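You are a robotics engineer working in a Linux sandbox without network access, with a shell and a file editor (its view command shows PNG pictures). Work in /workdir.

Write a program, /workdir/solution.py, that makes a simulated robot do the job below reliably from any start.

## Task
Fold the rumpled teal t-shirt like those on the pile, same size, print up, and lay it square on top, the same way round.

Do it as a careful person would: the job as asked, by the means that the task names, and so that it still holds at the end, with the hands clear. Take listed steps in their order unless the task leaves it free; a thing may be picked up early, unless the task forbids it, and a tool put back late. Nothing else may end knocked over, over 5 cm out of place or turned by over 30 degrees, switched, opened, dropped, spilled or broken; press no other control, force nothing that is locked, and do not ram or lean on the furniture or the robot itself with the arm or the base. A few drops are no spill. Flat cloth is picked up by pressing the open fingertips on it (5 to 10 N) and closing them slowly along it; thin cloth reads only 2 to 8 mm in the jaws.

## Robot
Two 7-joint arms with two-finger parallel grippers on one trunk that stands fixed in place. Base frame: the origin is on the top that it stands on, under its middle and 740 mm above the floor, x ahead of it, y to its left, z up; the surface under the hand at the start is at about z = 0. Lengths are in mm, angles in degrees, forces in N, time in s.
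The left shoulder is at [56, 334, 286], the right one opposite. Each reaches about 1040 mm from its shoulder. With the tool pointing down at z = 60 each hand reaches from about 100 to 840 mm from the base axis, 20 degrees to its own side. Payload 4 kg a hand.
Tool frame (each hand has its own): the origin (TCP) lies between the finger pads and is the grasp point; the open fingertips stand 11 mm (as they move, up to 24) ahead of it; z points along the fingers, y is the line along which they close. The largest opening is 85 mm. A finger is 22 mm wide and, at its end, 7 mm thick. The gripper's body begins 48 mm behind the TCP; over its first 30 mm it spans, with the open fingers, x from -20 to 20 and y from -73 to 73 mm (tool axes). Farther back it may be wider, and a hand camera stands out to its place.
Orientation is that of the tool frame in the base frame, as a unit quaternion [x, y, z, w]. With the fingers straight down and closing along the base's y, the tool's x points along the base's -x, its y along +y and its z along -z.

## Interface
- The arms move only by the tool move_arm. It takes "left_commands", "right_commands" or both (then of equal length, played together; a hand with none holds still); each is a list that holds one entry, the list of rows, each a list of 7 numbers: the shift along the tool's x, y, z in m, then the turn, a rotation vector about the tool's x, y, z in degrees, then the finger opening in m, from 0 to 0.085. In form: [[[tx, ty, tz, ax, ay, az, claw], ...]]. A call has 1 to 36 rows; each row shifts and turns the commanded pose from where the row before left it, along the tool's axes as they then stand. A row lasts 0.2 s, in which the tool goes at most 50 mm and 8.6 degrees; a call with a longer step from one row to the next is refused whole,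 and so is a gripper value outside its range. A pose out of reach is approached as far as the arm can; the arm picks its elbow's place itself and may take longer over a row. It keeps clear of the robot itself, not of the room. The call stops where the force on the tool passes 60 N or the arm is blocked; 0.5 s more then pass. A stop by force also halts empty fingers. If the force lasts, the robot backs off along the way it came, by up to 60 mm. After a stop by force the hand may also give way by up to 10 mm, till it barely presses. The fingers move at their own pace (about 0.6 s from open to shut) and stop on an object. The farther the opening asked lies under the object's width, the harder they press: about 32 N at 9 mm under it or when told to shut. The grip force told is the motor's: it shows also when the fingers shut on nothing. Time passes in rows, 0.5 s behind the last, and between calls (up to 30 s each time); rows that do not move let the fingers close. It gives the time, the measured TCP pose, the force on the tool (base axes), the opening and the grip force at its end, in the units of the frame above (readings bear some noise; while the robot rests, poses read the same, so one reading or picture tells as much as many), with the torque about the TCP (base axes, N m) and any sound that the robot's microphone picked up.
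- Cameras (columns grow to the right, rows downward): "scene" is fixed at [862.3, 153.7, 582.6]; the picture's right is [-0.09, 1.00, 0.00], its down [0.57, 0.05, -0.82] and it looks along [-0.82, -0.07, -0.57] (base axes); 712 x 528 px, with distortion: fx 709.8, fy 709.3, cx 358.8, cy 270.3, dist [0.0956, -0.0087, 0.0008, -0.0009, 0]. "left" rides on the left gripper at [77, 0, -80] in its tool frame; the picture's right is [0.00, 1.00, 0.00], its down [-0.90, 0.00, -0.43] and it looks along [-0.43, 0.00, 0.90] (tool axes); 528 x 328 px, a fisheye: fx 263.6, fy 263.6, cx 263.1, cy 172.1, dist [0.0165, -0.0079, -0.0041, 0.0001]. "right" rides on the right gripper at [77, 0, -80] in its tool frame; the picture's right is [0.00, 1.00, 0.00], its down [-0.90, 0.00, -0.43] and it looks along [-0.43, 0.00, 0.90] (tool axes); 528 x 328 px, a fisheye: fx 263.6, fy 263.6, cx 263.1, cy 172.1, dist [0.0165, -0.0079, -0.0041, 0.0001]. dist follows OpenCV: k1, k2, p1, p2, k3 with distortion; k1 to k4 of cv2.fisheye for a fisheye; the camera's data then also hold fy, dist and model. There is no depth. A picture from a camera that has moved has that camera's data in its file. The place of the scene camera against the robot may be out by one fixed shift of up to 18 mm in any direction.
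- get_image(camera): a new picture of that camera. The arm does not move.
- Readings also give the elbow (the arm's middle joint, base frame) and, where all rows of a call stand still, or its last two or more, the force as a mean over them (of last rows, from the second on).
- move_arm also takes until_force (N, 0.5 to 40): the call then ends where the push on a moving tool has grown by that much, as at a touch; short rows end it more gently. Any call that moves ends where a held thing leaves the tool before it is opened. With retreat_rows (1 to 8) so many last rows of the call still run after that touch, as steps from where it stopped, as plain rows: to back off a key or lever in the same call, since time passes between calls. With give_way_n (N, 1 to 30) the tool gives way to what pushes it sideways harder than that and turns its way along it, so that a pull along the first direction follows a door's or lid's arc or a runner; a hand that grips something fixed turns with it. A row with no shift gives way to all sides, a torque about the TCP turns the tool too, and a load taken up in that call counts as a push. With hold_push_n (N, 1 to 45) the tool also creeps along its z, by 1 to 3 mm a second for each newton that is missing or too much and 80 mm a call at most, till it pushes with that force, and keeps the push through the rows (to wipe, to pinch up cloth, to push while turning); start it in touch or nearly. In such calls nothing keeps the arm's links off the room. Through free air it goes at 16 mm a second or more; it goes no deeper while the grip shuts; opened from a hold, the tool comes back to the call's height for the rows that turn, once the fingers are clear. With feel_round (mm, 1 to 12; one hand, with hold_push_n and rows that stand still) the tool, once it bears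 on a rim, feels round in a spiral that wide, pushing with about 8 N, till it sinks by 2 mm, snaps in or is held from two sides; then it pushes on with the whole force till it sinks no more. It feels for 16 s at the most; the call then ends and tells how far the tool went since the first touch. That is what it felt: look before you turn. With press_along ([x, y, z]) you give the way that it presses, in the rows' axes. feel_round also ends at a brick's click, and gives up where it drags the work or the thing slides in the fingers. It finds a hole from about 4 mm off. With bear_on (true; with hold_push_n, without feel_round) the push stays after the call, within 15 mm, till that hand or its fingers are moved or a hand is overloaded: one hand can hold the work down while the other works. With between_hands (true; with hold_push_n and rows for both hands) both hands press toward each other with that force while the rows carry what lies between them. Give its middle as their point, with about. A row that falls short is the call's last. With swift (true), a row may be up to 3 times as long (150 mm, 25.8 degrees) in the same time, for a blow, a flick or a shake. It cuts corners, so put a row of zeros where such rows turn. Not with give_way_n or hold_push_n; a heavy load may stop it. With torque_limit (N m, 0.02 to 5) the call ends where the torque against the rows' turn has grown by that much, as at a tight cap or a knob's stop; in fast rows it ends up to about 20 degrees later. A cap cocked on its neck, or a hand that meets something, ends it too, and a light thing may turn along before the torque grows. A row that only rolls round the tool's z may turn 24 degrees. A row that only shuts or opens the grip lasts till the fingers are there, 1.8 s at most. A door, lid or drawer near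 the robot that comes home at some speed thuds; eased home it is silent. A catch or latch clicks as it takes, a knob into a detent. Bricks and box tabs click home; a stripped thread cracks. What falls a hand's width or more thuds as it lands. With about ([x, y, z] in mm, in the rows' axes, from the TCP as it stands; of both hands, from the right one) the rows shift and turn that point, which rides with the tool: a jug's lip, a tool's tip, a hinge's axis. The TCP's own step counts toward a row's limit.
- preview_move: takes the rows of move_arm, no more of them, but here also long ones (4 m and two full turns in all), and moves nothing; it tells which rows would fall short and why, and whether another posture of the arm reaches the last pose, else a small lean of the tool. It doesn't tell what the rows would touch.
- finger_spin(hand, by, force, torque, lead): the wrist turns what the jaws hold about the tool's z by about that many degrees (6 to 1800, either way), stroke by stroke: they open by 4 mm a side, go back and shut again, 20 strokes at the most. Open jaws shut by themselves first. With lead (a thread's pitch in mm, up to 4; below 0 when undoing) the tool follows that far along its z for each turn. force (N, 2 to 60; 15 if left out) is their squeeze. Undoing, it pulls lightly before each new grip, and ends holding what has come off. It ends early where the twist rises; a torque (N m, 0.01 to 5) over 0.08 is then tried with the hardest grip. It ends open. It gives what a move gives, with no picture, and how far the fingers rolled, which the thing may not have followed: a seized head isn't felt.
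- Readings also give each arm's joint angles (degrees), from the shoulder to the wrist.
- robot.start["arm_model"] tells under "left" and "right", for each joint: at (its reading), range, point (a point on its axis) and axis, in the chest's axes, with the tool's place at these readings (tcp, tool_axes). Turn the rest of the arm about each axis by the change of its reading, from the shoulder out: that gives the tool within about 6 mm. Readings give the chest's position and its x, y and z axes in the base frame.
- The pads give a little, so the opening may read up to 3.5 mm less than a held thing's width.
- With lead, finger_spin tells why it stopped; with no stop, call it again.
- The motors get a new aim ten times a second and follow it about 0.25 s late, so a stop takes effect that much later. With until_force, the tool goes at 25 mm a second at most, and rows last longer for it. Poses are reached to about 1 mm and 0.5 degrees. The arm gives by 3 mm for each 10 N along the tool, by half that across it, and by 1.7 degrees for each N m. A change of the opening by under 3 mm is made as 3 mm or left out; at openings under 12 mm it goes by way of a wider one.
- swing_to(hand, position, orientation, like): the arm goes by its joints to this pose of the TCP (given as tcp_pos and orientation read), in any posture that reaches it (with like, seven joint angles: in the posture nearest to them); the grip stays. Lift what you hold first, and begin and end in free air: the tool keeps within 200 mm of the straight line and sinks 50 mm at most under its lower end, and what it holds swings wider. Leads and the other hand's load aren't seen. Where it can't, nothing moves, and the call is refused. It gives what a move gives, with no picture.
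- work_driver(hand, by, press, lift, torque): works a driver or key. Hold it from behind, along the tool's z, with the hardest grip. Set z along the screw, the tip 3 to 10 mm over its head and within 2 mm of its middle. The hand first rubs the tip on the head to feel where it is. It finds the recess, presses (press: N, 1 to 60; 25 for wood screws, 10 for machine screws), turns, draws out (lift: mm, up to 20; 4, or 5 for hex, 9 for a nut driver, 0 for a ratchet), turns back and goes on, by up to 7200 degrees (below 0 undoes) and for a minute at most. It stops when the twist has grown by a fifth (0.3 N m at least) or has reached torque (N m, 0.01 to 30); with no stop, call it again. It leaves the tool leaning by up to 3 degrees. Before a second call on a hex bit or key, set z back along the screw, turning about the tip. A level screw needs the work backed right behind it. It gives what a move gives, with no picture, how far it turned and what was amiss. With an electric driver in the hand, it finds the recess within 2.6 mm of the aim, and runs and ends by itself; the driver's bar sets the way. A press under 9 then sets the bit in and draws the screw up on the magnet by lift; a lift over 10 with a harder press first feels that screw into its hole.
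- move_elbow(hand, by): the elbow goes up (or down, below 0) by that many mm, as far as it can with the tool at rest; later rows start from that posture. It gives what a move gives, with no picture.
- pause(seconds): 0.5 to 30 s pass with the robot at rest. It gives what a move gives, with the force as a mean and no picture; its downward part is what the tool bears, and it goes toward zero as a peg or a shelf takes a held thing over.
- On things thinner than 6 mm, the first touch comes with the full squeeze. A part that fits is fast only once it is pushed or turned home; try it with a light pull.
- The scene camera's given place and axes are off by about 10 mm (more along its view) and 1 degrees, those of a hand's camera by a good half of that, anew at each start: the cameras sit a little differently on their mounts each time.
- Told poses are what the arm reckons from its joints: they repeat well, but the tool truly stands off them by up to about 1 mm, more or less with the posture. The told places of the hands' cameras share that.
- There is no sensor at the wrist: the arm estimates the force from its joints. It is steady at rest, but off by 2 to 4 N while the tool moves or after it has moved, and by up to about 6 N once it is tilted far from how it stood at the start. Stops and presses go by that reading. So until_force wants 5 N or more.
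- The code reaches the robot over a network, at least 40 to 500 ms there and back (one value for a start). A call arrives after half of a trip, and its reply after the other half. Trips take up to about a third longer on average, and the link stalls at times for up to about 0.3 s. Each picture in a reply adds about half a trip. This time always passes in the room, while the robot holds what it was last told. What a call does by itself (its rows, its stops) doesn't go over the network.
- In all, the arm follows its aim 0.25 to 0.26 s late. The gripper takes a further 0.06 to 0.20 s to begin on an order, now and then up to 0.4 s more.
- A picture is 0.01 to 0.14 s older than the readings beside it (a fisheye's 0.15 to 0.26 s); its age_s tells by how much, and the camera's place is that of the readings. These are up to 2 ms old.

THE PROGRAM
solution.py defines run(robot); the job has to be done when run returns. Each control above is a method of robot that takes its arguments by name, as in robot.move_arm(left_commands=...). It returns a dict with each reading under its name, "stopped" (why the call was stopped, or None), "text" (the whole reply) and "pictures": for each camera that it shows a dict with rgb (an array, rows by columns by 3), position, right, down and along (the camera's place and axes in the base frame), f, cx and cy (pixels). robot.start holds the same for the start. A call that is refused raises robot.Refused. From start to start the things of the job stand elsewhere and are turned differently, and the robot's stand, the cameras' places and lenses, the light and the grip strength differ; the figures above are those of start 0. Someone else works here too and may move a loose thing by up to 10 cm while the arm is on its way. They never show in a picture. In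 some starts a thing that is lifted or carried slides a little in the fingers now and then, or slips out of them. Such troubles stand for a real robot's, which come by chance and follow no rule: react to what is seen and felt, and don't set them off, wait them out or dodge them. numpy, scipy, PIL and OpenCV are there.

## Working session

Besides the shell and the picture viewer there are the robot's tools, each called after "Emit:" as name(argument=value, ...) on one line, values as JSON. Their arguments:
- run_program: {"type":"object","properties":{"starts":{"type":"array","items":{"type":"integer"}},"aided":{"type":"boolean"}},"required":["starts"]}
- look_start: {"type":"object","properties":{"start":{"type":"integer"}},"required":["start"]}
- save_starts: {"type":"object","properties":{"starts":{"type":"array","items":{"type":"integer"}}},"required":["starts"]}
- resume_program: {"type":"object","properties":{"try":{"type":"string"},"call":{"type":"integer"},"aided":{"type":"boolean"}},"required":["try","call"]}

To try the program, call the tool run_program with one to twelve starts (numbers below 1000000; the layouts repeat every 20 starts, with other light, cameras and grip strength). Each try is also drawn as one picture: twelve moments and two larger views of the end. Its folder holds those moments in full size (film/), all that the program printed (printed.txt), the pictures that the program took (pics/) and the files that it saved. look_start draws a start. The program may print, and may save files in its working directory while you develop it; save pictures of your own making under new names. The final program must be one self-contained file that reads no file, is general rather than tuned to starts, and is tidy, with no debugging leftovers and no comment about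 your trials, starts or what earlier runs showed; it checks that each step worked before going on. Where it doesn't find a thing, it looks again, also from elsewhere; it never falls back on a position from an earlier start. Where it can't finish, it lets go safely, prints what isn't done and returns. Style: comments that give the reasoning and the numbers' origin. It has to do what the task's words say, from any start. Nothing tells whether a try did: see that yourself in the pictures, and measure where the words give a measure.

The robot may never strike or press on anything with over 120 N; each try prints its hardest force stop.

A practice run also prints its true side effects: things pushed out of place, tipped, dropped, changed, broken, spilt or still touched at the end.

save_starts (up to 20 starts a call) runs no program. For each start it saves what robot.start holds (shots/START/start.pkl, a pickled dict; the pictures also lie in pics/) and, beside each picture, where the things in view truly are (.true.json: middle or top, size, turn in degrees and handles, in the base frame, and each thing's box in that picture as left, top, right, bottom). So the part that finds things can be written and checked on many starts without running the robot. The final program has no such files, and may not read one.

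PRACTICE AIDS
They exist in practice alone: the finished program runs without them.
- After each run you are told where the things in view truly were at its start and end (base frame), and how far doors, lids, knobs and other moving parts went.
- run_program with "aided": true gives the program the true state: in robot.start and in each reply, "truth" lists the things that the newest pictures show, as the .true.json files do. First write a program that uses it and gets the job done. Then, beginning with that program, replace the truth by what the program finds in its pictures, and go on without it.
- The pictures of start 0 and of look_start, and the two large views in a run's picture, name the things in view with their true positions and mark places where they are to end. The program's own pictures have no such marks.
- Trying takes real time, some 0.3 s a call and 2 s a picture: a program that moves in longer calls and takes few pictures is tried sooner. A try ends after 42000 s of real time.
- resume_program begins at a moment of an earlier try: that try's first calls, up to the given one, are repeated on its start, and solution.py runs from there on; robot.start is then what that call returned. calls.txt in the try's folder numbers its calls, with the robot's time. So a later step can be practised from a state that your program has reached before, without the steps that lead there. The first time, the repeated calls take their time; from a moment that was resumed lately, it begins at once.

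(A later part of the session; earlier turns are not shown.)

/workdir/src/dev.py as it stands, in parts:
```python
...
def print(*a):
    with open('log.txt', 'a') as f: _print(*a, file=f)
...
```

```bash
cd /workdir; cat src/c_views.py src/dev.py dev/util.py dev/e7.py; cat tmp/load.py tmp/mk.sh tmp/last.sh
```

```text
# ---------------------------------------------------------------- pictures

class Grid:
    """A map of the table top: columns run along x, rows along y."""

    def __init__(self, low, high, step):
        self.low, self.step = np.array(low, float), step
        xs, ys = (np.arange(a, b, step) for a, b in zip(low, high))
        self.xy = np.stack(np.meshgrid(xs, ys), -1)
        self.shape = self.xy.shape[:2]

    def place(self, cells):
        return self.low + np.asarray(cells, float) * self.step

    def cell(self, xy):
        return (np.asarray(xy, float) - self.low) / self.step

    def read(self, image, xy):
        c = self.cell(xy)
        return ndimage.map_coordinates(image, [c[..., 1].ravel(), c[..., 0].ravel()], order=1,
                                       mode="nearest").reshape(c.shape[:-1])

    def paint(self, polygon):
        mask = np.zeros(self.shape, np.uint8)
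        cv2.fillPoly(mask, [np.round(self.cell(polygon) * 16).astype(np.int32)], 1, shift=4)
        return mask > 0

    def depth(self, mask):
        """Distance to the mask's border in mm, below zero outside it."""
        inner, outer = (cv2.distanceTransform(m.astype(np.uint8), cv2.DIST_L2, cv2.DIST_MASK_PRECISE)
                        for m in (mask, ~mask))
        return np.where(mask, inner - 0.5, 0.5 - outer) * self.step


class View:
    """A picture from a hand's fisheye. mount: that camera's true shift (mm) and turn
    (degrees) against its told place, in its own axes."""

    def __init__(self, hand, picture, mount):
        self.hand, self.picture, self.mount = hand, picture, mount

    def frame(self, mount=None):
        mount = self.mount if mount is None else mount
        axes = np.column_stack([self.picture[k] for k in ("right", "down", "along")])
        return self.picture["position"] + axes @ mount[:3], axes @ Rotation.from_rotvec(mount[3:], degrees=True).as_matrix()

    def pixels(self, points):
        origin, axes = self.frame()
        pic, local = self.picture, (points - origin) @ axes
        radius = np.hypot(local[..., 0], local[..., 1]) + 1e-9
        angle = np.arctan2(radius, local[..., 2])
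        scale = angle * np.polyval([*pic["dist"][::-1], 1], angle ** 2) / radius
        u, v = pic["cx"] + pic["f"] * scale * local[..., 0], pic["cy"] + pic["fy"] * scale * local[..., 1]
        height, width = pic["rgb"].shape[:2]
        # Past 1.05 rad the lens's rim darkens the picture.
        return u, v, (angle < 1.05) & (u > 1) & (u < width - 2) & (v > 1) & (v < height - 2)

    def flatten(self, grid, z=0.0):
        """The picture as it lies on the level z, and which cells it shows."""
        u, v, shown = self.pixels(np.dstack([grid.xy, np.full(grid.shape, z)]))
        rgb = cv2.remap(self.picture["rgb"].astype(np.float32), u.astype(np.float32), v.astype(np.float32), cv2.INTER_LINEAR)
        return rgb, shown

    def rays(self, points):
        """Directions to base-frame points, in the camera's axes."""
        origin, axes = self.frame()
        return (points - origin) @ axes

    def land(self, rays, z=0.0, mount=None):
        origin, axes = self.frame(mount)
        way = rays @ axes.T
        return origin[:2] + way[..., :2] * ((z - origin[2]) / way[..., 2:])


def greenness(rgb):
    """About +0.2 on the teal cloth, -0.25 on the wood and 0 on all that is grey, in any light."""
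    return (rgb[..., 1] - rgb[..., 0]) / (rgb.sum(-1) + 30)


def is_wood(rgb):
    return (greenness(rgb) < -0.11) & (rgb[..., 0] > 70) & (rgb[..., 2] < 0.5 * rgb[..., 0])


def is_cloth(rgb):
    return (greenness(rgb) > 0.06) & (rgb[..., 2] > 1.05 * rgb[..., 0]) & (rgb[..., 1] > 25)


def disc(radius):
    return cv2.getStructuringElement(cv2.MORPH_ELLIPSE, (2 * radius + 1, 2 * radius + 1))


def grow(mask, cells):
    """The mask grown by so many cells, or shrunk if that is below zero."""
    change = cv2.dilate if cells > 0 else cv2.erode
    return change(mask.astype(np.uint8), disc(abs(int(cells)))) > 0


def patches(mask):
    """The mask's connected parts, largest first."""
    count, labels, stats, _ = cv2.connectedComponentsWithStats(mask.astype(np.uint8), connectivity=4)
    return [labels == k for k in sorted(range(1, count), key=lambda k: -stats[k, cv2.CC_STAT_AREA])[:12]]


def grain_matches(views, grid):
    """Pairs of spots of wood grain that two views share: (view, view, place, place, weight)."""
    half, slack = 14, 10
    grains, clear = [], []
    for view in views:
        rgb, shown = view.flatten(grid)
        light = np.log(rgb[..., 1] + 10)
        grains.append(cv2.GaussianBlur(light, (0, 0), 1.0) - cv2.GaussianBlur(light, (0, 0), 5))
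        near = np.linalg.norm(grid.xy - view.frame()[0][:2], axis=-1) < view.frame()[0][2]
        whole = grow(grow(is_wood(rgb), 1), -1) & shown & near
        clear.append(cv2.erode(whole.astype(np.uint8), np.ones((2 * half + 13,) * 2), borderValue=0) > 0)
    edge = half + slack
    for a, b in itertools.combinations(range(len(views)), 2):
        spots = np.argwhere((clear[a] & clear[b])[edge:-edge:20, edge:-edge:20]) * 20 + edge
        for r, c in spots[::1 + len(spots) // 60]:
            score = cv2.matchTemplate(grains[b][r - edge:r + edge + 1, c - edge:c + edge + 1],
                                      grains[a][r - half:r + half + 1, c - half:c + half + 1], cv2.TM_CCOEFF_NORMED)
            _, best, _, (i, j) = cv2.minMaxLoc(score)
            if best < 0.7 or not (0 < i < 2 * slack and 0 < j < 2 * slack):
                continue
            # Along the grain the peak is flat, so its curvature weighs each direction.
            s = score[j - 1:j + 2, i - 1:i + 2].astype(float)
            cross = (s[2, 2] + s[0, 0] - s[0, 2] - s[2, 0]) / 4
            curve = -np.array([[s[1, 0] - 2 * s[1, 1] + s[1, 2], cross], [cross, s[0, 1] - 2 * s[1, 1] + s[2, 1]]])
            if np.linalg.eigvalsh(curve)[0] > 0.004:
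                shift = np.linalg.solve(curve, [(s[1, 2] - s[1, 0]) / 2, (s[2, 1] - s[0, 1]) / 2]) + (i - slack, j - slack)
                yield a, b, grid.place((c, r)), grid.place(np.add((c, r), shift)), np.linalg.cholesky(curve / 0.1).T


def calibrate(views, mounts, grid):
    """Find how the hand cameras truly sit, so that all views agree on the wood's grain."""
    found = list(grain_matches(views, grid))
    if len(found) < 30:
        return None
    first, second, here, there, weight = (np.array(part) for part in zip(*found))
    sights = [(k, which, pick, views[k].rays(np.column_stack([spots[pick], np.zeros(pick.sum())])))
              for which, (index, spots) in enumerate(((first, here), (second, there)))
              for k in range(len(views)) for pick in [index == k] if pick.any()]
    # The mounts are said to be off by some 6 mm and 0.6 degrees.
    spread = np.tile([4, 4, 4, 0.4, 0.4, 0.4], 2)

    def misfit(x):
        landed = np.zeros((2, len(found), 2))
        for k, which, pick, rays in sights:
            landed[which, pick] = views[k].land(rays, mount=x.reshape(2, 6)[HANDS.index(views[k].hand)])
        return np.concatenate([np.einsum("nij,nj->ni", weight, landed[0] - landed[1]).ravel(), x / spread])

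    best = optimize.least_squares(misfit, np.concatenate([mounts[h] for h in HANDS]), loss="soft_l1", x_scale=spread)
    for h, mount in zip(HANDS, best.x.reshape(2, 6)):
        mounts[h][:] = mount
    return float(np.median(np.abs(best.fun)))


import time as _time, json as _json, re as _re
_T0 = _time.time()
_print = print
def print(*a):
    with open('log.txt', 'a') as f: _print(*a, file=f)
class Spy:
    """Development wrapper that logs every call."""
    def __init__(s, robot):
        s._r = robot; s.start = robot.start; s.Refused = robot.Refused; s.n = 0; s.truth = None; s.pile = None
        s._truth(robot.start)
    def _truth(s, st):
        for t in st.get('truth') or []:
            if t['name'] == 'toddler t-shirt': s.truth = t
            if t['name'].startswith('folded') and t['centre'][2] > 45: s.pile = t
    def __getattr__(s, name):
        f = getattr(s._r, name)
        def call(**kw):
            try:
                st = f(**kw)
            except s.Refused as e:
                print('   REFUSED', name, e); raise
            s.n += 1; s._truth(st)
            extra = [l for l in st['text'].split('\n') if not l.startswith(('left_', 'right_', 'time_s', 'chest', 'pictures')) and 'joints allow a turn' not in l]
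            if 'left_tcp_pos' in st and name != 'preview_move':
                out = f"  #{s.n} {name} t={st['time_s']} real={_time.time()-_T0:.0f}"
                for h in ('left', 'right'):
                    if h + '_commands' in kw or kw.get('hand') == h:
                        out += f" | {h[0]} {np.round(st[h+'_tcp_pos']).astype(int).tolist()} F{np.round(st[h+'_force']).astype(int).tolist()} w{st[h+'_gripper_width']}/{st[h+'_gripper_force']:.0f} q{np.round(st[h+'_joint angles']).astype(int).tolist()}".replace(', ', ',')
                print(out, *extra)
            elif name == 'get_image':
                t = s.truth
                print(f"  #{s.n} image {kw['camera']}", '' if not t else _json.dumps({k: t[k] for k in ('own_corners', 'neck', 'lies_open', 'top_z')}).replace('.0,', ',').replace('.0]', ']').replace(' ', ''))
            else:
                print(f"  #{s.n} {name}", *extra)
            return st
        return call
def R(arms,h,p,head,gap,plane=False):
    return reach(arms.foot[h],np.array(p,float),head,gap,plane)
def begin(robot,shut=()):
    robot=Spy(robot); arms=Arms(robot)
    for h in shut: arms.aim[h].gap=0.
    return robot,arms
def pinch2(arms,poses,z=25.5,gap=30):
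    arms.play({h:[replace(p,p=at(p.p,110),gap=gap),replace(p,p=at(p.p,45),gap=gap)] for h,p in poses.items()},pace=90)
    arms.play({h:[replace(p,p=at(p.p,z),gap=gap)]*2+[replace(p,p=at(p.p,z+0.2*k),gap=gap*(1-k/4)) for k in range(1,5)] for h,p in poses.items()},touching=HANDS)
MOUNT={'left':np.array([-0.22,-9.11,3.89,-0.35,0.14,-0.16]),'right':np.array([-0.5,0.48,-6.66,-0.19,-0.13,-0.65])}
G=Grid((50,-350),(620,560),1.5)
def tip(arms,h,p,head,gap,plane=True,lean=None):
    q=reach(arms.foot[h],np.array(p,float)+[0,0,24],head,gap,plane)
    if lean is not None: q.lean=np.array(lean,float)
    a=np.radians(np.linalg.norm(q.lean))
    q.p=np.array(p,float)-24.3*pointing(q.lean)+[0,0,11*np.sin(a)]
    return q
def look(robot,arms,name,c=(330,-30)):
    arms.play({h:[Pose(np.array([c[0]-10,c[1]+SIDE[h]*170,400.]),-SIDE[h]*45,toward(-SIDE[h]*70)*20,85)] for h in HANDS},pace=90)
    arms.play({h:[arms.aim[h]] for h in HANDS})
    ims=[];m=np.ones(G.shape,bool);c_=np.zeros(G.shape,bool)
    for h in HANDS:
        rgb,sh=View(h,robot.get_image(camera=h)['pictures'][h],MOUNT[h]).flatten(G,3)
        ims.append(np.swapaxes(rgb,0,1)[::-1,::-1,::-1].astype(np.uint8))
        m&=~(sh&(greenness(rgb)<-0.04)&grow(is_wood(rgb),3)); c_|=sh&grow(is_cloth(rgb),2)
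    robot.get_image(camera='scene')
    m=ndimage.binary_fill_holes(m&c_&(G.xy[...,1]<285))
    cv2.imwrite(name+'.png',np.vstack(ims))
    ps=patches(m)
    if not ps: return None
    pts=G.xy[ps[0]]; print(name,cv2.minAreaRect(pts.astype(np.float32)))
    return pts
def take(arms,spec,gap,z=-0.5):
    """spec: hand -> (inner point, outward direction, heading, lean)"""
    def P(h,s,zz,g):
        p,out,head,lean=spec[h]; return tip(arms,h,at(np.array(p)+np.array(out)*s,zz),head,g,True,lean)
    arms.play({h:[P(h,gap/2,120,gap),P(h,gap/2,30,gap)] for h in spec},pace=90)
    arms.play({h:[P(h,gap/2,8,gap),P(h,gap/2,z-0.7,gap),P(h,gap/2,z-0.7,gap)]+[P(h,gap/2*(1-k/4),z,gap*(1-k/4)) for k in range(1,5)]+[P(h,0,z,0)] for h in spec},touching=HANDS)
def drop(arms,hands,gap=22):
    arms.play({h:[replace(arms.aim[h],gap=gap),replace(arms.aim[h],gap=gap,p=arms.aim[h].p+[0,0,25]),replace(arms.aim[h],gap=gap,p=arms.aim[h].p+[0,0,115])] for h in hands})
def fold(arms,spec,d,zend,leans=None):
    W={h:[] for h in spec}
    for k,a in enumerate(np.radians(np.arange(15,181,15))):
        for h,(p,out,head,lean) in spec.items():
            xy=np.array(p)-np.array(out)*d[h]*(1-np.cos(a))
            W[h].append(tip(arms,h,at(xy,0.75*d[h]*np.sin(a)+zend*min(1,a/1.2)),head,0,True,lean if leans is None else leans[h](a/np.pi)))
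    arms.play(W)
def run(robot):
    robot,arms=begin(robot)
    pts=look(robot,arms,'v0')
    mid=-29; half=90
    spec={'left':((425,185),(0,1),0,None),'right':((143,126-24),(0,1),0,None)}
    take(arms,spec,32); 
    for h in HANDS: robot.get_image(camera=h)
    fold(arms,spec,{h:spec[h][0][1]-(mid+half) for h in spec},12); robot.get_image(camera='scene'); drop(arms,HANDS)
    pts=look(robot,arms,'v1')
    y=pts[abs(pts[:,0]-150)<8,1].min(); ys=pts[abs(pts[:,0]-445)<8,1].min(); x0=pts[abs(pts[:,1]+150)<8,0].min()
    spec={'left':((445,ys+24),(0,-1),0,None),'right':((x0+15,y+24),(0,-1),0,None)}
    take(arms,spec,32)
    fold(arms,spec,{h:(mid-half)-spec[h][0][1] for h in spec},14); drop(arms,HANDS)
    pts=look(robot,arms,'v2')
    x0=pts[abs(pts[:,1]-mid)<50,0].min(); x1=pts[:,0].max(); q=pts[abs(pts[:,0]-x0-20)<8,1]
    spec={'left':((x0+16,q.max()-26),(0,1),0,(-20,0)),'right':((x0+16,q.min()+26),(0,-1),0,(-20,0))}
    take(arms,spec,36,z=1.5)
    for h in HANDS: robot.get_image(camera=h)
    xf=x1-224
    spec={h:(s[0],(-1,0),0,None) for h,s in spec.items()}
    fold(arms,spec,{h:xf-x0-16 for h in spec},22,{h:(lambda s:(-20+50*s,0)) for h in spec}); robot.get_image(camera='scene'); drop(arms,HANDS)
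    pts=look(robot,arms,'v3')
    x0=pts[abs(pts[:,1]-mid)<50,0].min(); q=pts[abs(pts[:,0]-x0-25)<8,1]; m=(q.max()+q.min())/2
    spec={'left':((x0+38,m+65),(-1,0),-90,(0,-22)),'right':((x0+38,m-65),(-1,0),90,(0,22))}
    take(arms,spec,50,z=5)
    for h in HANDS: robot.get_image(camera=h)
    c=np.array([341,417.]); u=toward(-13); n=left_of(u)
    def pair(p,z,ang,lean=22):
        n=toward(ang)
        return {'left':tip(arms,'left',at(p+n*65,z),ang-180,0,True,-n*lean),'right':tip(arms,'right',at(p-n*65,z),ang,0,True,n*lean)}
    keys=[pair(np.array([x0+75,m]),90,90),pair(np.array([x0+160,m]),270,90)]
    arms.play({h:[k[h] for k in keys] for h in HANDS}); robot.get_image(camera='scene')
    keys=[pair(np.array([260,m]),260,90),pair(np.array([300,m]),215,90),pair(np.array([400,m]),110,90),pair(np.array([490,m]),12,90)]
    arms.play({h:[k[h] for k in keys] for h in HANDS}); robot.get_image(camera='scene'); drop(arms,HANDS,35)
    pts=look(robot,arms,'v4')
import glob, json, os, sys, pickle, cv2, numpy as np
def source(*extra):
    ns={'__name__':'sol'}; import types; m=types.ModuleType('sol'); sys.modules['sol']=m
    txt=''.join(open(f).read() for f in sorted(glob.glob('/workdir/src/[a-y]_*.py')))
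    exec(compile(txt,'sol_all','exec'),m.__dict__); open('/workdir/tmp/sol_all.py','w').write(txt)
    return m
def pic(f):
    p=json.load(open(f[:-4]+'.json')); p={k:(np.array(v) if isinstance(v,list) else v) for k,v in p.items()}
    p['rgb']=cv2.imread(f)[...,::-1].copy(); return p
def hand_pics(d):
    return [(f.split('_')[-1][:-4],pic(f),f) for f in sorted(glob.glob(d+'/pics/*.png')) if 'scene' not in f and '000_' not in f]
def survey_dir(i): return f'/workdir/runs/{"007" if i<12 else "008"}_start{i}'
def north(im): return np.ascontiguousarray(np.swapaxes(im,0,1)[::-1,::-1])
cat src/[a-y]_*.py src/dev.py dev/util.py "$@" > solution.py; date
d=${1:-$(ls -d runs/* | tail -1)}; echo $d; cut -c1-260 $d/log.txt; python3 tmp/mont.py 3 600 $(ls $d/pics/*.png | grep -v 000_)
```

View /workdir/tmp/b.png

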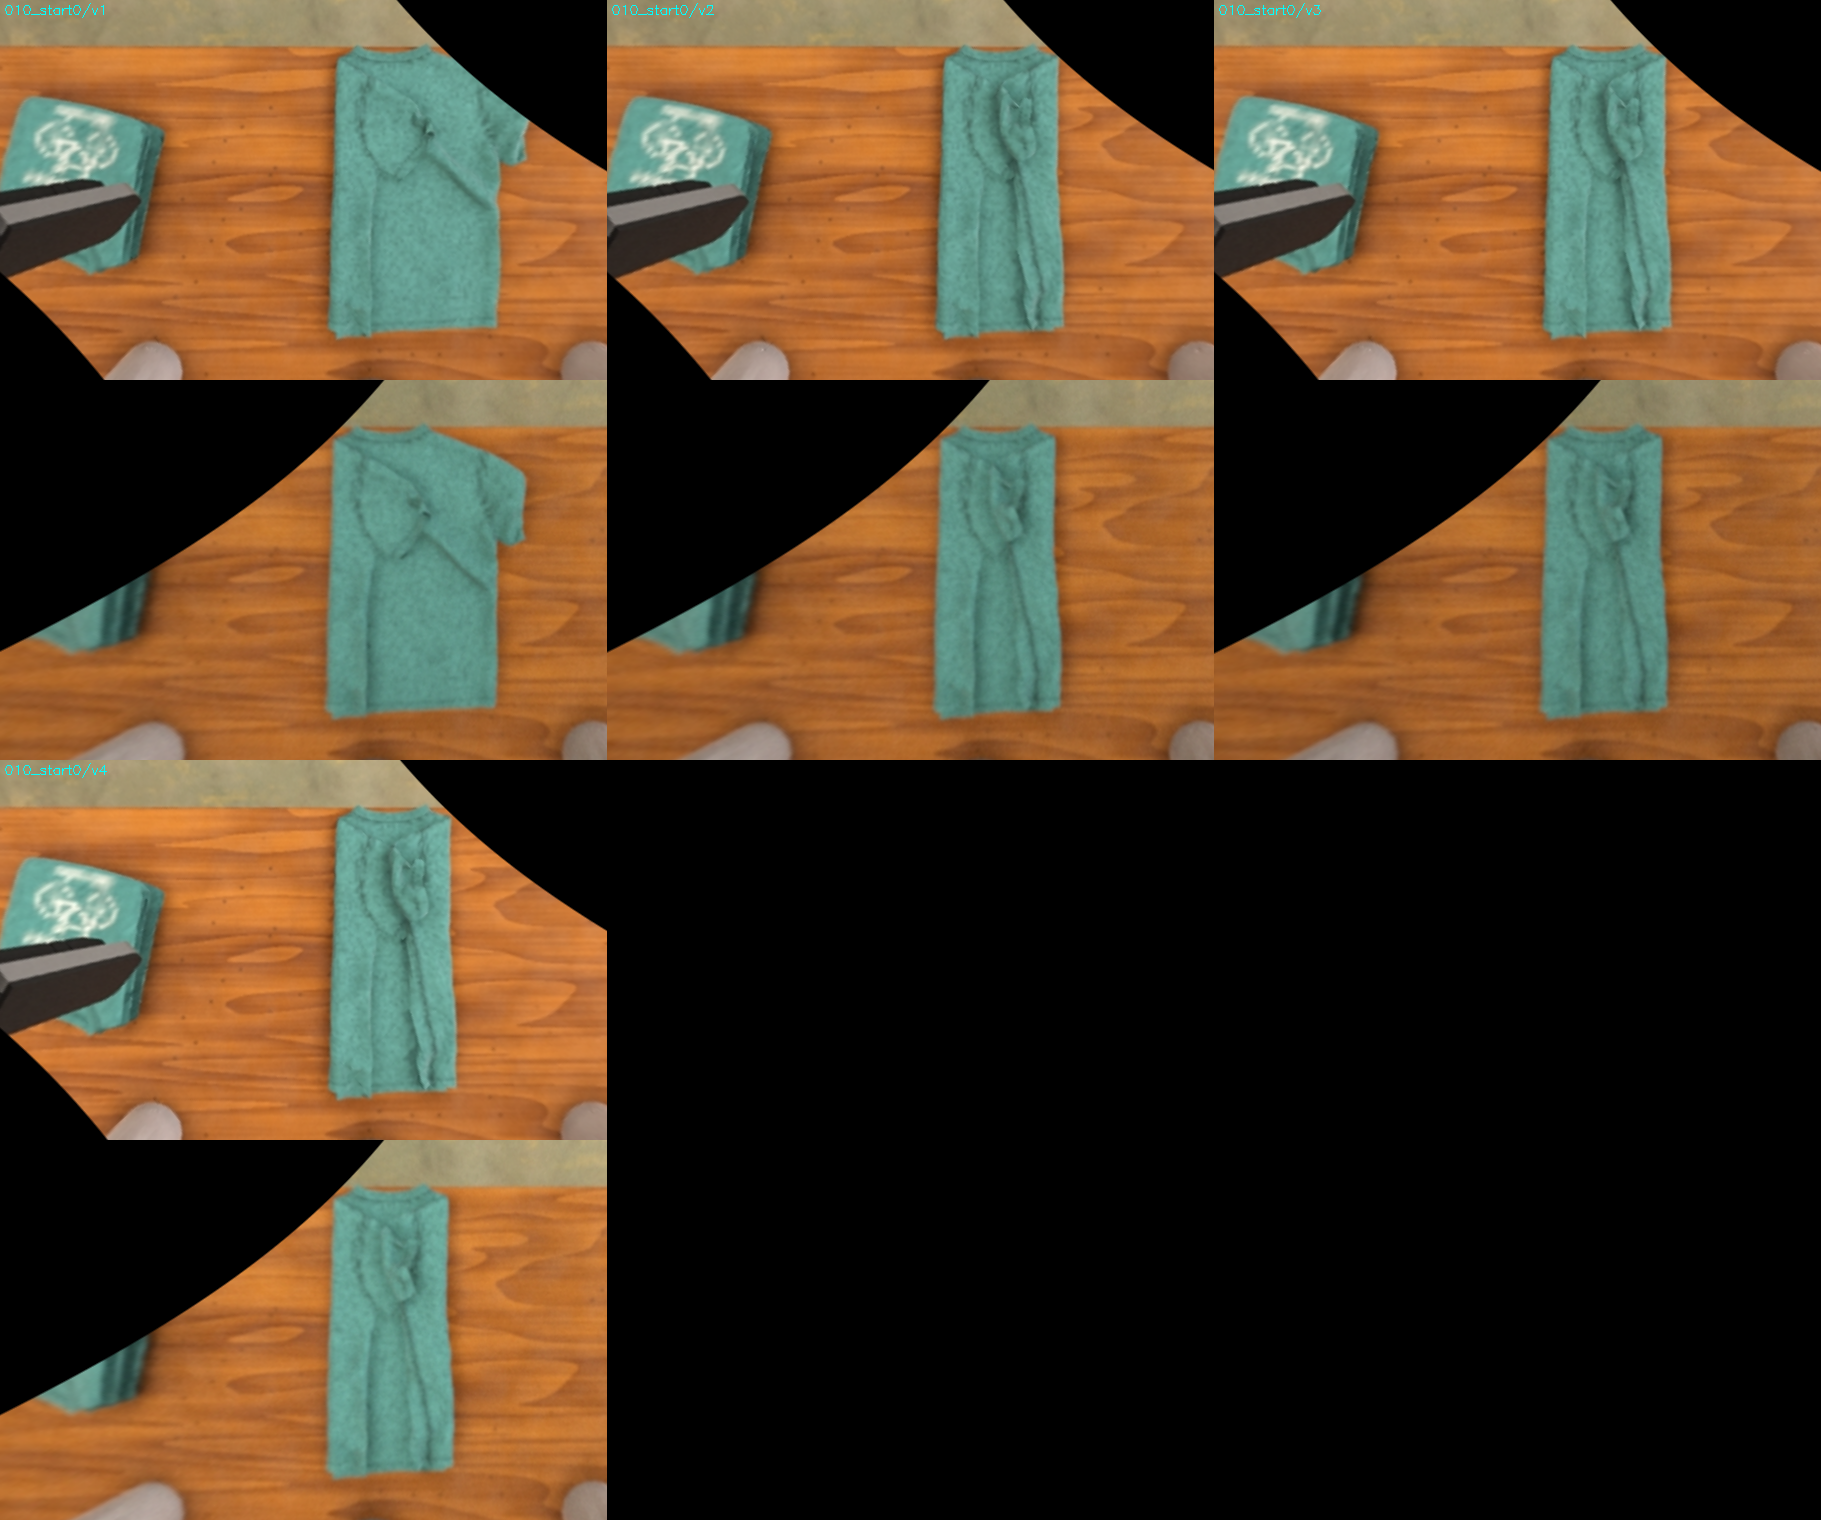

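```bash
cd /workdir; cut -c1-330 runs/010_start0/log.txt; cat runs/010_start0/calls.txt | tail -50 | cut -c1-120
```

```text
  #1 move_arm t=76.8 real=156 | l [319,140,400] F[3,0,-1] w85.1/0 q[19,-10,-2,102,-16,76,26] | r [321,-201,401] F[-2,0,2] w85.1/0 q[80,-24,44,104,6,76,9]
  #2 move_arm t=77.8 real=157 | l [320,140,400] F[3,0,-1] w85.1/0 q[19,-10,-2,102,-16,76,26] | r [321,-201,401] F[-2,0,2] w85.1/0 q[80,-24,44,104,6,76,9]
  #3 image left {"own_corners":[[134,-160,2],[123,110,5],[438,210,14],[460,-192,1]],"neck":[538,-29,2],"lies_open":0.91,"top_z":24.0}
  #4 image right {"own_corners":[[134,-160,2],[123,110,5],[438,210,14],[460,-192,1]],"neck":[538,-29,2],"lies_open":0.91,"top_z":24.0}
  #5 image scene {"own_corners":[[134,-160,2],[123,110,5],[438,210,14],[460,-192,1]],"neck":[538,-29,2],"lies_open":0.91,"top_z":24.0}
v0 ((337.0823059082031, -10.135879516601562), (429.95465087890625, 448.0074768066406), 1.925183892250061)
  #6 move_arm t=81.6 real=162 | l [426,202,54] F[1,0,-1] w31.7/0 q[22,34,3,117,-4,30,-16] | r [143,118,53] F[-1,0,1] w31.7/0 q[90,40,16,104,-16,39,-65]
  #7 move_arm t=84.0 real=184 | l [426,185,26] F[1,2,5] w3.5/7 q[23,37,3,118,-4,25,-17] | r [143,103,26] F[-1,3,6] w2.4/31 q[88,41,14,108,-18,32,-63]
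  #8 image left {"own_corners":[[134,-160,2],[121,104,8],[439,186,11],[460,-192,1]],"neck":[538,-29,2],"lies_open":0.9,"top_z":24.0}
  #9 image right {"own_corners":[[134,-160,2],[121,104,8],[439,186,11],[460,-192,1]],"neck":[538,-29,2],"lies_open":0.9,"top_z":24.0}
  #10 move_arm t=88.1 real=240 | l [425,-64,37] F[2,0,0] w3.5/7 q[50,48,4,87,-4,45,-44] | r [143,19,36] F[-1,1,1] w2.4/32 q[86,34,13,123,-17,24,-59]
  #11 image scene {"own_corners":[[134,-160,2],[121,18,17],[438,-63,22],[460,-192,1]],"neck":[539,-29,2],"lies_open":0.7,"top_z":29.0}
  #12 move_arm t=90.6 real=267 | l [426,-64,153] F[1,0,-2] w21.6/0 q[50,38,5,81,-3,60,-44] | r [143,19,151] F[-2,2,1] w22.4/0 q[92,19,20,117,-9,45,-67]
  #13 move_arm t=93.0 real=268 | l [320,140,400] F[1,0,-2] w84.8/0 q[34,-10,9,102,-13,75,22] | r [321,-200,400] F[-3,2,2] w85.1/0 q[91,-29,47,104,12,78,0]
  #14 move_arm t=94.0 real=269 | l [320,139,400] F[1,0,-2] w84.8/0 q[34,-10,9,102,-13,75,22] | r [321,-200,400] F[-3,2,2] w85.1/0 q[91,-29,47,104,12,78,0]
  #15 image left {"own_corners":[[134,-160,2],[117,12,8],[431,-80,25],[460,-192,1]],"neck":[539,-29,2],"lies_open":0.7,"top_z":25.0}
  #16 image right {"own_corners":[[134,-160,2],[117,12,8],[431,-80,25],[460,-192,1]],"neck":[539,-29,2],"lies_open":0.7,"top_z":25.0}
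  #17 image scene {"own_corners":[[134,-160,2],[117,12,8],[431,-80,25],[460,-192,1]],"neck":[539,-29,2],"lies_open":0.7,"top_z":25.0}
v1 ((330.5500183105469, -81.64794921875), (287.2384033203125, 446.65411376953125), 88.13737487792969)
  #18 move_arm t=99.1 real=275 | l [444,-221,55] F[1,0,-1] w32.0/0 q[57,63,7,47,-7,70,-52] | r [152,-176,57] F[-2,0,3] w32.3/0 q[47,31,16,140,-36,37,2]
  #19 move_arm t=101.5 real=296 | l [446,-206,28] F[0,-1,4] w3.2/32 q[57,63,7,53,-6,64,-51] | r [152,-162,27] F[-2,-2,7] w2.4/20 q[47,36,11,141,-43,29,5]
  #20 move_arm t=104.7 real=351 | l [445,-34,40] F[1,1,1] w3.2/32 q[47,47,6,89,-5,44,-39] | r [144,-78,38] F[-1,1,2] w2.4/19 q[84,29,16,140,-34,14,-36]
  #21 move_arm t=106.6 real=378 | l [445,-33,154] F[2,0,-2] w22.1/0 q[47,37,6,83,-4,60,-40] | r [144,-77,153] F[-1,0,1] w22.4/0 q[105,9,39,132,-9,41,-60]
  #22 move_arm t=108.8 real=382 | l [320,140,401] F[1,0,-2] w85.1/0 q[36,-10,11,102,-13,75,22] | r [320,-198,401] F[-3,0,0] w85.1/0 q[107,-38,46,104,24,83,-17]
  #23 move_arm t=109.8 real=383 | l [321,139,400] F[1,0,-2] w85.1/0 q[36,-10,12,102,-13,75,22] | r [320,-198,401] F[-3,0,0] w85.1/0 q[107,-37,46,104,24,83,-17]
  #24 image left {"own_corners":[[133,-88,10],[117,10,8],[433,-70,16],[466,-58,23]],"neck":[540,-29,2],"lies_open":0.5,"top_z":45.0}
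  #25 image right {"own_corners":[[133,-88,10],[117,10,8],[433,-70,16],[466,-58,23]],"neck":[540,-29,2],"lies_open":0.5,"top_z":45.0}
  #26 image scene {"own_corners":[[133,-88,10],[117,10,8],[433,-70,16],[466,-58,23]],"neck":[540,-29,2],"lies_open":0.5,"top_z":45.0}
v2 ((332.75, -28.25), (187.5, 442.5), 90.0)
  #27 move_arm t=117.7 real=391 | l [140,57,56] F[1,0,0] w35.5/0 q[52,32,-5,128,-26,34,-33] | r [139,-113,98] F[-1,0,2] w36.0/0 q[176,-59,93,136,50,56,-116] right hand out of reach, approached as far as the arm can: row 5 (row 5: joint 1 at its end (1 is at the shoulder); short by 41.0 mm and 0.0 degrees)
  #28 move_arm t=118.7 real=393 | l [139,57,45] F[1,0,0] w36.0/0 q[52,34,-5,128,-26,32,-32] | r [140,-113,96] F[-2,0,2] w36.0/0 q[175,-60,92,136,51,57,-118] right hand out of reach, approached as far as the arm can: row 1 (row 1: joint 1 at its end (1 is at the shoulder); short by 29.0 mm and 0.0 degrees)
  #29 image left {"own_corners":[[133,-88,10],[117,10,8],[433,-70,16],[466,-58,23]],"neck":[540,-29,2],"lies_open":0.5,"top_z":45.0}
  #30 image right {"own_corners":[[133,-88,10],[117,10,8],[433,-70,16],[466,-58,23]],"neck":[540,-29,2],"lies_open":0.5,"top_z":45.0}
  #31 move_arm t=120.9 real=399 | l [144,40,71] F[1,1,-2] w0.0/26 q[58,29,-2,126,-23,35,-39] | r [140,-113,94] F[-3,0,2] w0.0/24 q[175,-60,92,136,51,56,-118] right hand out of reach, approached as far as the arm can: row 1 (row 1: joint 1 at its end (1 is at the shoulder); short by 32.0 mm and 4.0 degrees)
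  #32 image scene {"own_corners":[[133,-88,10],[117,10,8],[433,-70,16],[466,-58,23]],"neck":[540,-29,2],"lies_open":0.5,"top_z":45.0}
  #33 move_arm t=123.3 real=401 | l [144,40,186] F[2,0,-1] w22.1/0 q[60,14,1,118,-17,57,-49] | r [139,-113,210] F[-2,1,2] w22.1/0 q[168,-53,72,126,32,72,-112]
  #34 move_arm t=126.0 real=403 | l [320,139,400] F[1,0,-2] w85.1/0 q[70,-14,36,102,-3,73,11] | r [321,-200,399] F[-4,-1,2] w85.1/0 q[149,-62,28,104,47,114,-60]
  #35 move_arm t=127.0 real=404 | l [320,139,400] F[1,0,-2] w85.1/0 q[70,-14,36,102,-3,73,11] | r [321,-200,399] F[-4,-1,2] w85.1/0 q[149,-62,28,104,47,114,-60]
  #36 image left {"own_corners":[[133,-88,10],[117,10,8],[433,-70,16],[466,-58,23]],"neck":[540,-29,2],"lies_open":0.5,"top_z":45.0}
  #37 image right {"own_corners":[[133,-88,10],[117,10,8],[433,-70,16],[466,-58,23]],"neck":[540,-29,2],"lies_open":0.5,"top_z":45.0}
  #38 image scene {"own_corners":[[133,-88,10],[117,10,8],[433,-70,16],[466,-58,23]],"neck":[540,-29,2],"lies_open":0.5,"top_z":45.0}
v3 ((332.75, -27.5), (186.0, 442.5), 90.0)
  #39 move_arm t=134.8 real=412 | l [130,46,147] F[0,0,-2] w49.6/0 q[-44,-24,-86,145,-69,42,102] | r [171,-121,202] F[-2,0,2] w50.4/0 q[175,-68,35,145,52,90,-74] right hand out of reach, approached as far as the arm can: row 4 (row 4: joint 1, 4 at its end (1 is at the shoulder); short by 72.0 mm and 10.0 degrees)
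  #40 move_arm t=135.7 real=413 | l [130,46,148] F[0,0,-2] w49.6/0 q[-44,-24,-86,145,-69,42,102] | r [171,-121,202] F[-2,0,2] w50.4/0 q[175,-69,35,145,52,90,-74] left hand out of reach, approached as far as the arm can: row 1 (row 1: joint 4 at its end (1 is at the shoulder); short by 29.0 mm and 0.0 degrees) right hand out of r
  #41 image left {"own_corners":[[133,-88,10],[117,10,8],[433,-70,16],[466,-58,23]],"neck":[540,-29,2],"lies_open":0.5,"top_z":45.0}
  #42 image right {"own_corners":[[133,-88,10],[117,10,8],[433,-70,16],[466,-58,23]],"neck":[540,-29,2],"lies_open":0.5,"top_z":45.0}
  #43 move_arm t=138.1 real=416 | l [160,47,132] F[1,0,-1] w0.0/23 q[-60,-30,-92,145,-75,50,115] | r [171,-122,202] F[-2,0,2] w0.0/26 q[175,-69,35,145,52,90,-74] right hand out of reach, approached as far as the arm can: row 1 (row 1: joint 1, 4 at its end (1 is at the shoulder); short by 45.0 mm and 5.0 degrees)
  #44 image scene {"own_corners":[[133,-88,10],[117,10,8],[433,-70,16],[466,-58,23]],"neck":[540,-29,2],"lies_open":0.5,"top_z":45.0}
  #45 move_arm t=142.6 real=431 | l [490,48,39] F[1,0,-1] w0.0/23 q[-128,-57,-124,102,-79,68,130] | r [490,-100,40] F[-2,-1,2] w0.0/25 q[154,-101,72,108,91,88,10]
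  #46 image scene {"own_corners":[[133,-88,10],[117,10,8],[433,-70,16],[466,-58,23]],"neck":[540,-29,2],"lies_open":0.5,"top_z":45.0}
  #47 move_arm t=145.8 real=456 | l [490,47,154] F[1,-1,-3] w34.7/0 q[-124,-47,-116,97,-67,76,118] | r [490,-100,154] F[-3,-1,2] w34.7/0 q[156,-89,64,103,79,94,8]
  #48 move_arm t=148.6 real=458 | l [318,139,400] F[1,0,-2] w85.1/0 q[-70,-28,-52,101,-42,96,62] | r [321,-200,401] F[-3,-1,1] w85.1/0 q[129,-51,40,104,38,97,-39]
  #49 move_arm t=150.4 real=459 | l [318,139,400] F[1,-1,-2] w85.1/0 q[-70,-28,-52,101,-42,96,62] | r [321,-199,402] F[-2,-1,2] w85.1/0 q[129,-51,40,104,38,97,-39]
  #50 image left {"own_corners":[[133,-88,10],[117,10,8],[433,-70,16],[466,-58,23]],"neck":[540,-29,2],"lies_open":0.5,"top_z":45.0}
  #51 image right {"own_corners":[[133,-88,10],[117,10,8],[433,-70,16],[466,-58,23]],"neck":[540,-29,2],"lies_open":0.5,"top_z":45.0}
  #52 image scene {"own_corners":[[133,-88,10],[117,10,8],[433,-70,16],[466,-58,23]],"neck":[540,-29,2],"lies_open":0.5,"top_z":45.0}
v4 ((332.75, -27.5), (189.0, 442.5), 90.0)
32 78.1 s get_image
33 78.5 s get_image
34 78.9 s get_image
35 81.6 s move_arm
36 84.0 s move_arm
37 84.2 s get_image
38 84.6 s get_image
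39 88.1 s move_arm
40 88.3 s get_image
41 90.6 s move_arm
42 93.0 s move_arm
43 94.0 s move_arm
44 94.2 s get_image
45 94.7 s get_image
46 95.1 s get_image
47 99.1 s move_arm
48 101.5 s move_arm
49 104.7 s move_arm
50 106.6 s move_arm
51 108.8 s move_arm
52 109.8 s move_arm
53 110.0 s get_image
54 110.5 s get_image
55 110.9 s get_image
56 117.7 s move_arm
57 118.7 s move_arm
58 119.0 s get_image
59 119.3 s get_image
60 120.9 s move_arm
61 121.2 s get_image
62 123.3 s move_arm
63 126.0 s move_arm
64 127.0 s move_arm
65 127.3 s get_image
66 127.7 s get_image
67 128.1 s get_image
68 134.8 s move_arm
69 135.7 s move_arm
70 136.0 s get_image
71 136.4 s get_image
72 138.1 s move_arm
73 138.3 s get_image
74 142.6 s move_arm
75 142.9 s get_image
76 145.8 s move_arm
77 148.6 s move_arm
78 150.4 s move_arm
79 150.7 s get_image
80 151.2 s get_image
81 151.6 s get_image
```

```bash
cd /workdir; cat tmp/kin.py; cat dev/e5.py dev/e6.py; cat tmp/t2.py; python3 -c "
import pickle,json
s=pickle.load(open('shots/0/start.pkl','rb'))
print(json.dumps(s['arm_model'],default=str)[:2500])
"; cat shots/0/pics/*scene.true.json | head -c 3000
```

```text
import numpy as np, pickle, re
from scipy.spatial.transform import Rotation as Rot
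def fk(m,q):
    R=np.eye(3); t=np.zeros(3); pts=[]; axs=[]
    for p,a,q0,qi in zip(m['point'],m['axis'],m['at'],q):
        p=np.array(p);a=np.array(a)/np.linalg.norm(a)
        pts.append(R@p+t); axs.append(R@a)
        Ri=Rot.from_rotvec(a*np.radians(qi-q0)).as_matrix()
        t=R@(p-Ri@p)+t; R=R@Ri
    off=np.array([0,0,285.9])
    return R@np.array(m['tcp'])+t+off, R@np.array(m['tool_axes']).T, np.array(pts)+off, np.array(axs)
if __name__=='__main__':
    np.set_printoptions(precision=1,suppress=True)
    s=pickle.load(open('shots/0/start.pkl','rb'))
    for h in ('left','right'):
        m=s['arm_model'][h]
        p,R,pts,axs=fk(m,[0]*7); print(h,p,R.round(2)); print(pts); print(axs.round(2))
    print(fk(s['arm_model']['right'],[-80.3, 33.8, -54.1, 144.9, -73.0, 59.4, 159.1])[0],'vs 354.9, -194.2, 330.6')
    print(fk(s['arm_model']['left'],[22.3, 33.4, -5.5, 130.7, 11.3, 16.0, -76.2])[0],'vs 344.9, 187.3, 26.7')
def run(robot):
    robot=Spy(robot); arms=Arms(robot)
    def P(h,x,y,z,head,tilt):
        s=SIDE[h]; return Pose(np.array([x,y*s,z],float),head*s,toward(head*s)*tilt,85.)
    order=sorted(HANDS,key=lambda h:-SIDE[h]*arms.aim[h].p[1])
    for h in order: arms.swing(h,P(h,400,330,480,0,22))
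    for v in [(420,230,560,-20,22),(330,230,540,-95,22),(340,480,520,70,25),(330,230,300,-30,25),(260,300,330,40,10)]:
        arms.play({h:[P(h,*v)]*3 for h in HANDS},pace=90)
        for h in HANDS: robot.get_image(camera=h)
    robot.get_image(camera='scene')
def run(robot):
    robot,arms=begin(robot)
    H=np.array([137,-233.]);S=np.array([450,-79.]); u=unit(S-H)
    P={'right':R(arms,'right',at(H+u*14+left_of(u)*8,25),26,30,True),'left':R(arms,'left',at(S-u*12+left_of(u)*6,25),26-180,30,True)}
    P['left'].heading=26.
    print(P)
    arms.play({'right':[R(arms,'right',(220,-260,250),26,30)],'left':[R(arms,'left',(420,50,300),10,30)]},pace=90)
    pinch2(arms,P)
    for h in HANDS: robot.get_image(camera=h)
    W=[((170,-225,120),(460,-100,150),20),((190,-250,400),(490,-250,490),0)]
    arms.play({'right':[R(arms,'right',a,hd,0) for a,b,hd in W],'left':[R(arms,'left',b,hd,0) for a,b,hd in W]})
    robot.get_image(camera='scene')
    W=[((170,-200,340),(475,-200,430)),((140,-50,170),(450,-20,230)),((135,100,40),(440,190,45))]
    arms.play({'right':[R(arms,'right',a,0,0) for a,b in W],'left':[R(arms,'left',b,0,0) for a,b in W]})
    arms.play({h:[replace(arms.aim[h],gap=30),replace(arms.aim[h],gap=30,p=arms.aim[h].p+[0,0,100])] for h in HANDS})
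    arms.play({'left':[R(arms,'left',(380,300,400),-20,85)],'right':[Pose(np.array([290,-90,470.]),0,np.array([25.,0]),85)]},pace=90)
    robot.get_image(camera='scene');robot.get_image(camera='right')
import sys; sys.path.insert(0,'tmp')
from load import *; import time
S=source(); np.set_printoptions(precision=1,suppress=True)
cg=S.Grid((-200,-700),(900,700),2.)
g=S.Grid((-700,-1100),(1200,1100),4.)
ims=[];data={}
for i in range(20):
    P=hand_pics(survey_dir(i))
    mounts={h:np.zeros(6) for h in S.HANDS}
    views=[S.View(p[0],p[1],mounts[p[0]]) for p in P]
    S.calibrate(views,mounts,cg);S.calibrate(views,mounts,cg)
    wood=np.zeros(g.shape);cloth=np.zeros(g.shape);seen=np.zeros(g.shape)
    for v in views:
        rgb,sh=v.flatten(g); wood+=S.is_wood(rgb)&sh; cloth+=S.is_cloth(rgb)&sh; seen+=sh
    im=np.dstack([np.clip(cloth*60,0,255),np.clip(wood*40,0,255),(wood>0)*150]).astype(np.uint8)
    free=S.patches(S.grow(S.grow(wood>0,-2),2))[0]
    rect=cv2.minAreaRect(g.xy[free].astype(np.float32)); print(i,np.array(rect[0]),np.array(rect[1]),round(rect[2],1))
    cv2.polylines(im,[g.cell(cv2.boxPoints(rect)).astype(np.int32)],True,(255,255,255),1)
    im=north(im); cv2.putText(im,str(i),(5,35),0,1.2,(0,255,255),2)
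    ims.append(cv2.resize(im,None,fx=.7,fy=.7,interpolation=cv2.INTER_AREA)); data[i]=dict(mounts=mounts)
pickle.dump(data,open('tmp/mounts.pkl','wb'))
cv2.imwrite('tmp/a.png',np.vstack([np.hstack(ims[r*5:r*5+5]) for r in range(4)]))
{"left": {"at": [-44.66, 29.48, -76.32, 90.86, 28.95, 82.4, 146.34], "range": [[-175.0, 175.0], [-126.0, 126.0], [-175.0, 175.0], [2.0, 145.0], [-175.0, 175.0], [-117.0, 117.0], [-175.0, 175.0]], "point": [[60.0, 330.0, -128.3], [56.2, 333.8, 0.0], [125.4, 411.1, 183.2], [196.2, 479.0, 369.4], [365.2, 359.2, 345.4], [452.4, 300.6, 331.7], [452.9, 300.5, 164.3]], "axis": [[0.0, 0.0, -1.0], [-0.7029, 0.7113, 0.0], [0.35, 0.3459, 0.8706], [0.4355, 0.7627, -0.4781], [0.824, -0.5516, -0.1294], [0.5565, 0.8309, 0.0021], [0.0035, 0.0001, -1.0]], "slides": [false, false, false, false, false, false, false], "tcp": [453.4, 300.5, 22.2], "tool_axes": [[-1.0, 0.0026, -0.0035], [0.0026, 1.0, 0.0001], [0.0035, 0.0001, -1.0]]}, "right": {"at": [41.39, 22.19, 13.44, 80.23, -5.06, 78.09, 152.09], "range": [[-175.0, 175.0], [-126.0, 126.0], [-175.0, 175.0], [2.0, 145.0], [-175.0, 175.0], [-117.0, 117.0], [-175.0, 175.0]], "point": [[60.0, -330.0, -128.3], [63.6, -334.0, 0.0], [127.4, -286.3, 194.8], [183.9, -228.2, 389.1], [361.2, -127.3, 345.8], [452.8, -78.6, 324.0], [453.0, -78.6, 156.6]], "axis": [[0.0, 0.0, 1.0], [-0.6612, 0.7502, 0.0], [-0.2834, -0.2498, -0.9259], [-0.4817, 0.8719, -0.0878], [-0.8653, -0.4574, 0.205], [-0.4676, 0.8839, -0.0015], [-0.0019, 0.0007, 1.0]], "slides": [false, false, false, false, false, false, false], "tcp": [453.3, -78.7, 14.5], "tool_axes": [[-1.0, 0.0005, -0.0019], [0.0005, 1.0, -0.0006], [0.0019, -0.0007, -1.0]]}}
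{"time_s": 0.0, "things": [{"name": "toddler t-shirt", "centre": [400.0, 119.0, 26.0], "corners": [[468.0, 193.0, 31.0], [307.0, 216.0, 7.0], [359.0, 12.0, 8.0], [509.0, 76.0, 5.0]], "top_z": 73.0, "own_corners": [[383.0, 126.0, 1.0], [413.0, 67.0, 1.0], [432.0, 29.0, 5.0], [339.0, 196.0, 1.0]], "lies_open": 0.24, "neck": [393.0, 4.0, 1.0], "box": [198, 390, 457, 544]}, {"name": "folded toddler t-shirt", "centre": [341.0, 417.0, 52.0], "size": [189.0, 229.0, 21.0], "yaw": 77.0, "tilt": 0, "foot_top_z": [42.0, 62.0], "box": [556, 330, 735, 518]}, {"name": "folded toddler t-shirt", "centre": [332.0, 427.0, 31.0], "size": [189.0, 229.0, 21.0], "yaw": 78.0, "tilt": 0, "foot_top_z": [18.0, 43.0], "box": [557, 345, 735, 528]}, {"name": "folded toddler t-shirt", "centre": [337.0, 419.0, 10.0], "size": [189.0, 229.0, 21.0], "yaw": 76.0, "tilt": 0, "foot_top_z": [-2.0, 22.0], "box": [543, 359, 736, 549]}]}
```

```bash
cd /workdir; time python3 tmp/t2.py | head -30; python3 - <<'E'
import json,glob
for i in range(20):
    t=json.load(open(glob.glob(f'/workdir/shots/{i}/pics/*scene.true.json')[0]))['things']
    print(i,[(x['name'][:6],x['centre'],x.get('yaw')) for x in t if x['name'].startswith('todd') or x['centre'][2]>45])
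E
```

```text
0 [198. 102.] [1404.  700.] 90.0
1 [217.5 206.5] [1408.5  714.5] 45.1
2 [ 198. -200.] [1392.  692.] 90.0
3 [215.4  69. ] [1403.4  709.5] 45.2
4 [288. 142.] [1405.7  709.9] 45.0
5 [250.4 104.2] [1405.5  709.5] 45.2
6 [257. 177.] [1405.7  712.8] 45.0
7 [320.4 176.9] [1404.3  711.6] 45.4
8 [288.3 214.6] [1416.4  715.2] 45.8
9 [255.8 173.8] [1402.4  710. ] 45.2
10 [286. 140.] [1400.1  709.9] 45.0
11 [283.4 216.3] [1415.9  729.6] 46.1
12 [359. 213.] [1402.9  709.9] 45.0
13 [ 198. -192.] [1408.  700.] 90.0
14 [254.3 176.1] [1407.3  709.5] 45.3
15 [78.3 65.8] [1401.9  716.8] 45.4
16 [217. 139.] [1402.9  715.6] 45.0
17 [247.3  55.3] [ 700.2 1407.8] 0.4
18 [ 73. -67.] [ 721.2 1414.2] 45.0
19 [322.1 173.1] [1395.1  703.2] 45.4
0 [('toddle', [400.0, 119.0, 26.0], None), ('folded', [341.0, 417.0, 52.0], 77.0)]
1 [('toddle', [292.0, 15.0, 26.0], None), ('folded', [536.0, 292.0, 52.0], 37.0)]
2 [('toddle', [371.0, -247.0, 26.0], None), ('folded', [364.0, 133.0, 52.0], 62.0)]
3 [('toddle', [290.0, -35.0, 26.0], None), ('folded', [600.0, 193.0, 52.0], 43.0)]
4 [('toddle', [385.0, -39.0, 26.0], None), ('folded', [607.0, 280.0, 52.0], 29.0)]
5 [('toddle', [349.0, -6.0, 26.0], None), ('folded', [531.0, 169.0, 52.0], 27.0)]
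6 [('toddle', [340.0, -6.0, 26.0], None), ('folded', [545.0, 284.0, 52.0], 46.0)]
7 [('toddle', [423.0, 83.0, 26.0], None), ('folded', [646.0, 324.0, 52.0], 55.0)]
8 [('toddle', [344.0, 97.0, 26.0], None), ('folded', [590.0, 339.0, 52.0], 26.0)]
9 [('toddle', [284.0, 31.0, 26.0], None), ('folded', [590.0, 300.0, 52.0], 39.0)]
10 [('toddle', [394.0, -32.0, 26.0], None), ('folded', [631.0, 258.0, 52.0], 71.0)]
11 [('toddle', [370.0, 72.0, 26.0], None), ('folded', [618.0, 352.0, 52.0], 37.0)]
12 [('toddle', [465.0, 27.0, 26.0], None), ('folded', [661.0, 357.0, 52.0], 45.0)]
13 [('toddle', [401.0, -206.0, 26.0], None), ('folded', [334.0, 139.0, 52.0], 105.0)]
14 [('toddle', [329.0, 67.0, 26.0], None), ('folded', [506.0, 341.0, 52.0], 55.0)]
15 [('toddle', [168.0, -49.0, 26.0], None), ('folded', [273.0, 188.0, 52.0], 58.0)]
16 [('toddle', [306.0, 25.0, 26.0], None), ('folded', [502.0, 334.0, 52.0], 58.0)]
17 [('toddle', [436.0, 61.0, 26.0], None), ('folded', [377.0, 374.0, 52.0], 90.0)]
18 [('toddle', [210.0, 70.0, 26.0], None)]
19 [('toddle', [367.0, 44.0, 26.0], None), ('folded', [643.0, 330.0, 52.0], 66.0)]
real	0m39.259s
user	0m43.737s
sys	0m2.092s
```

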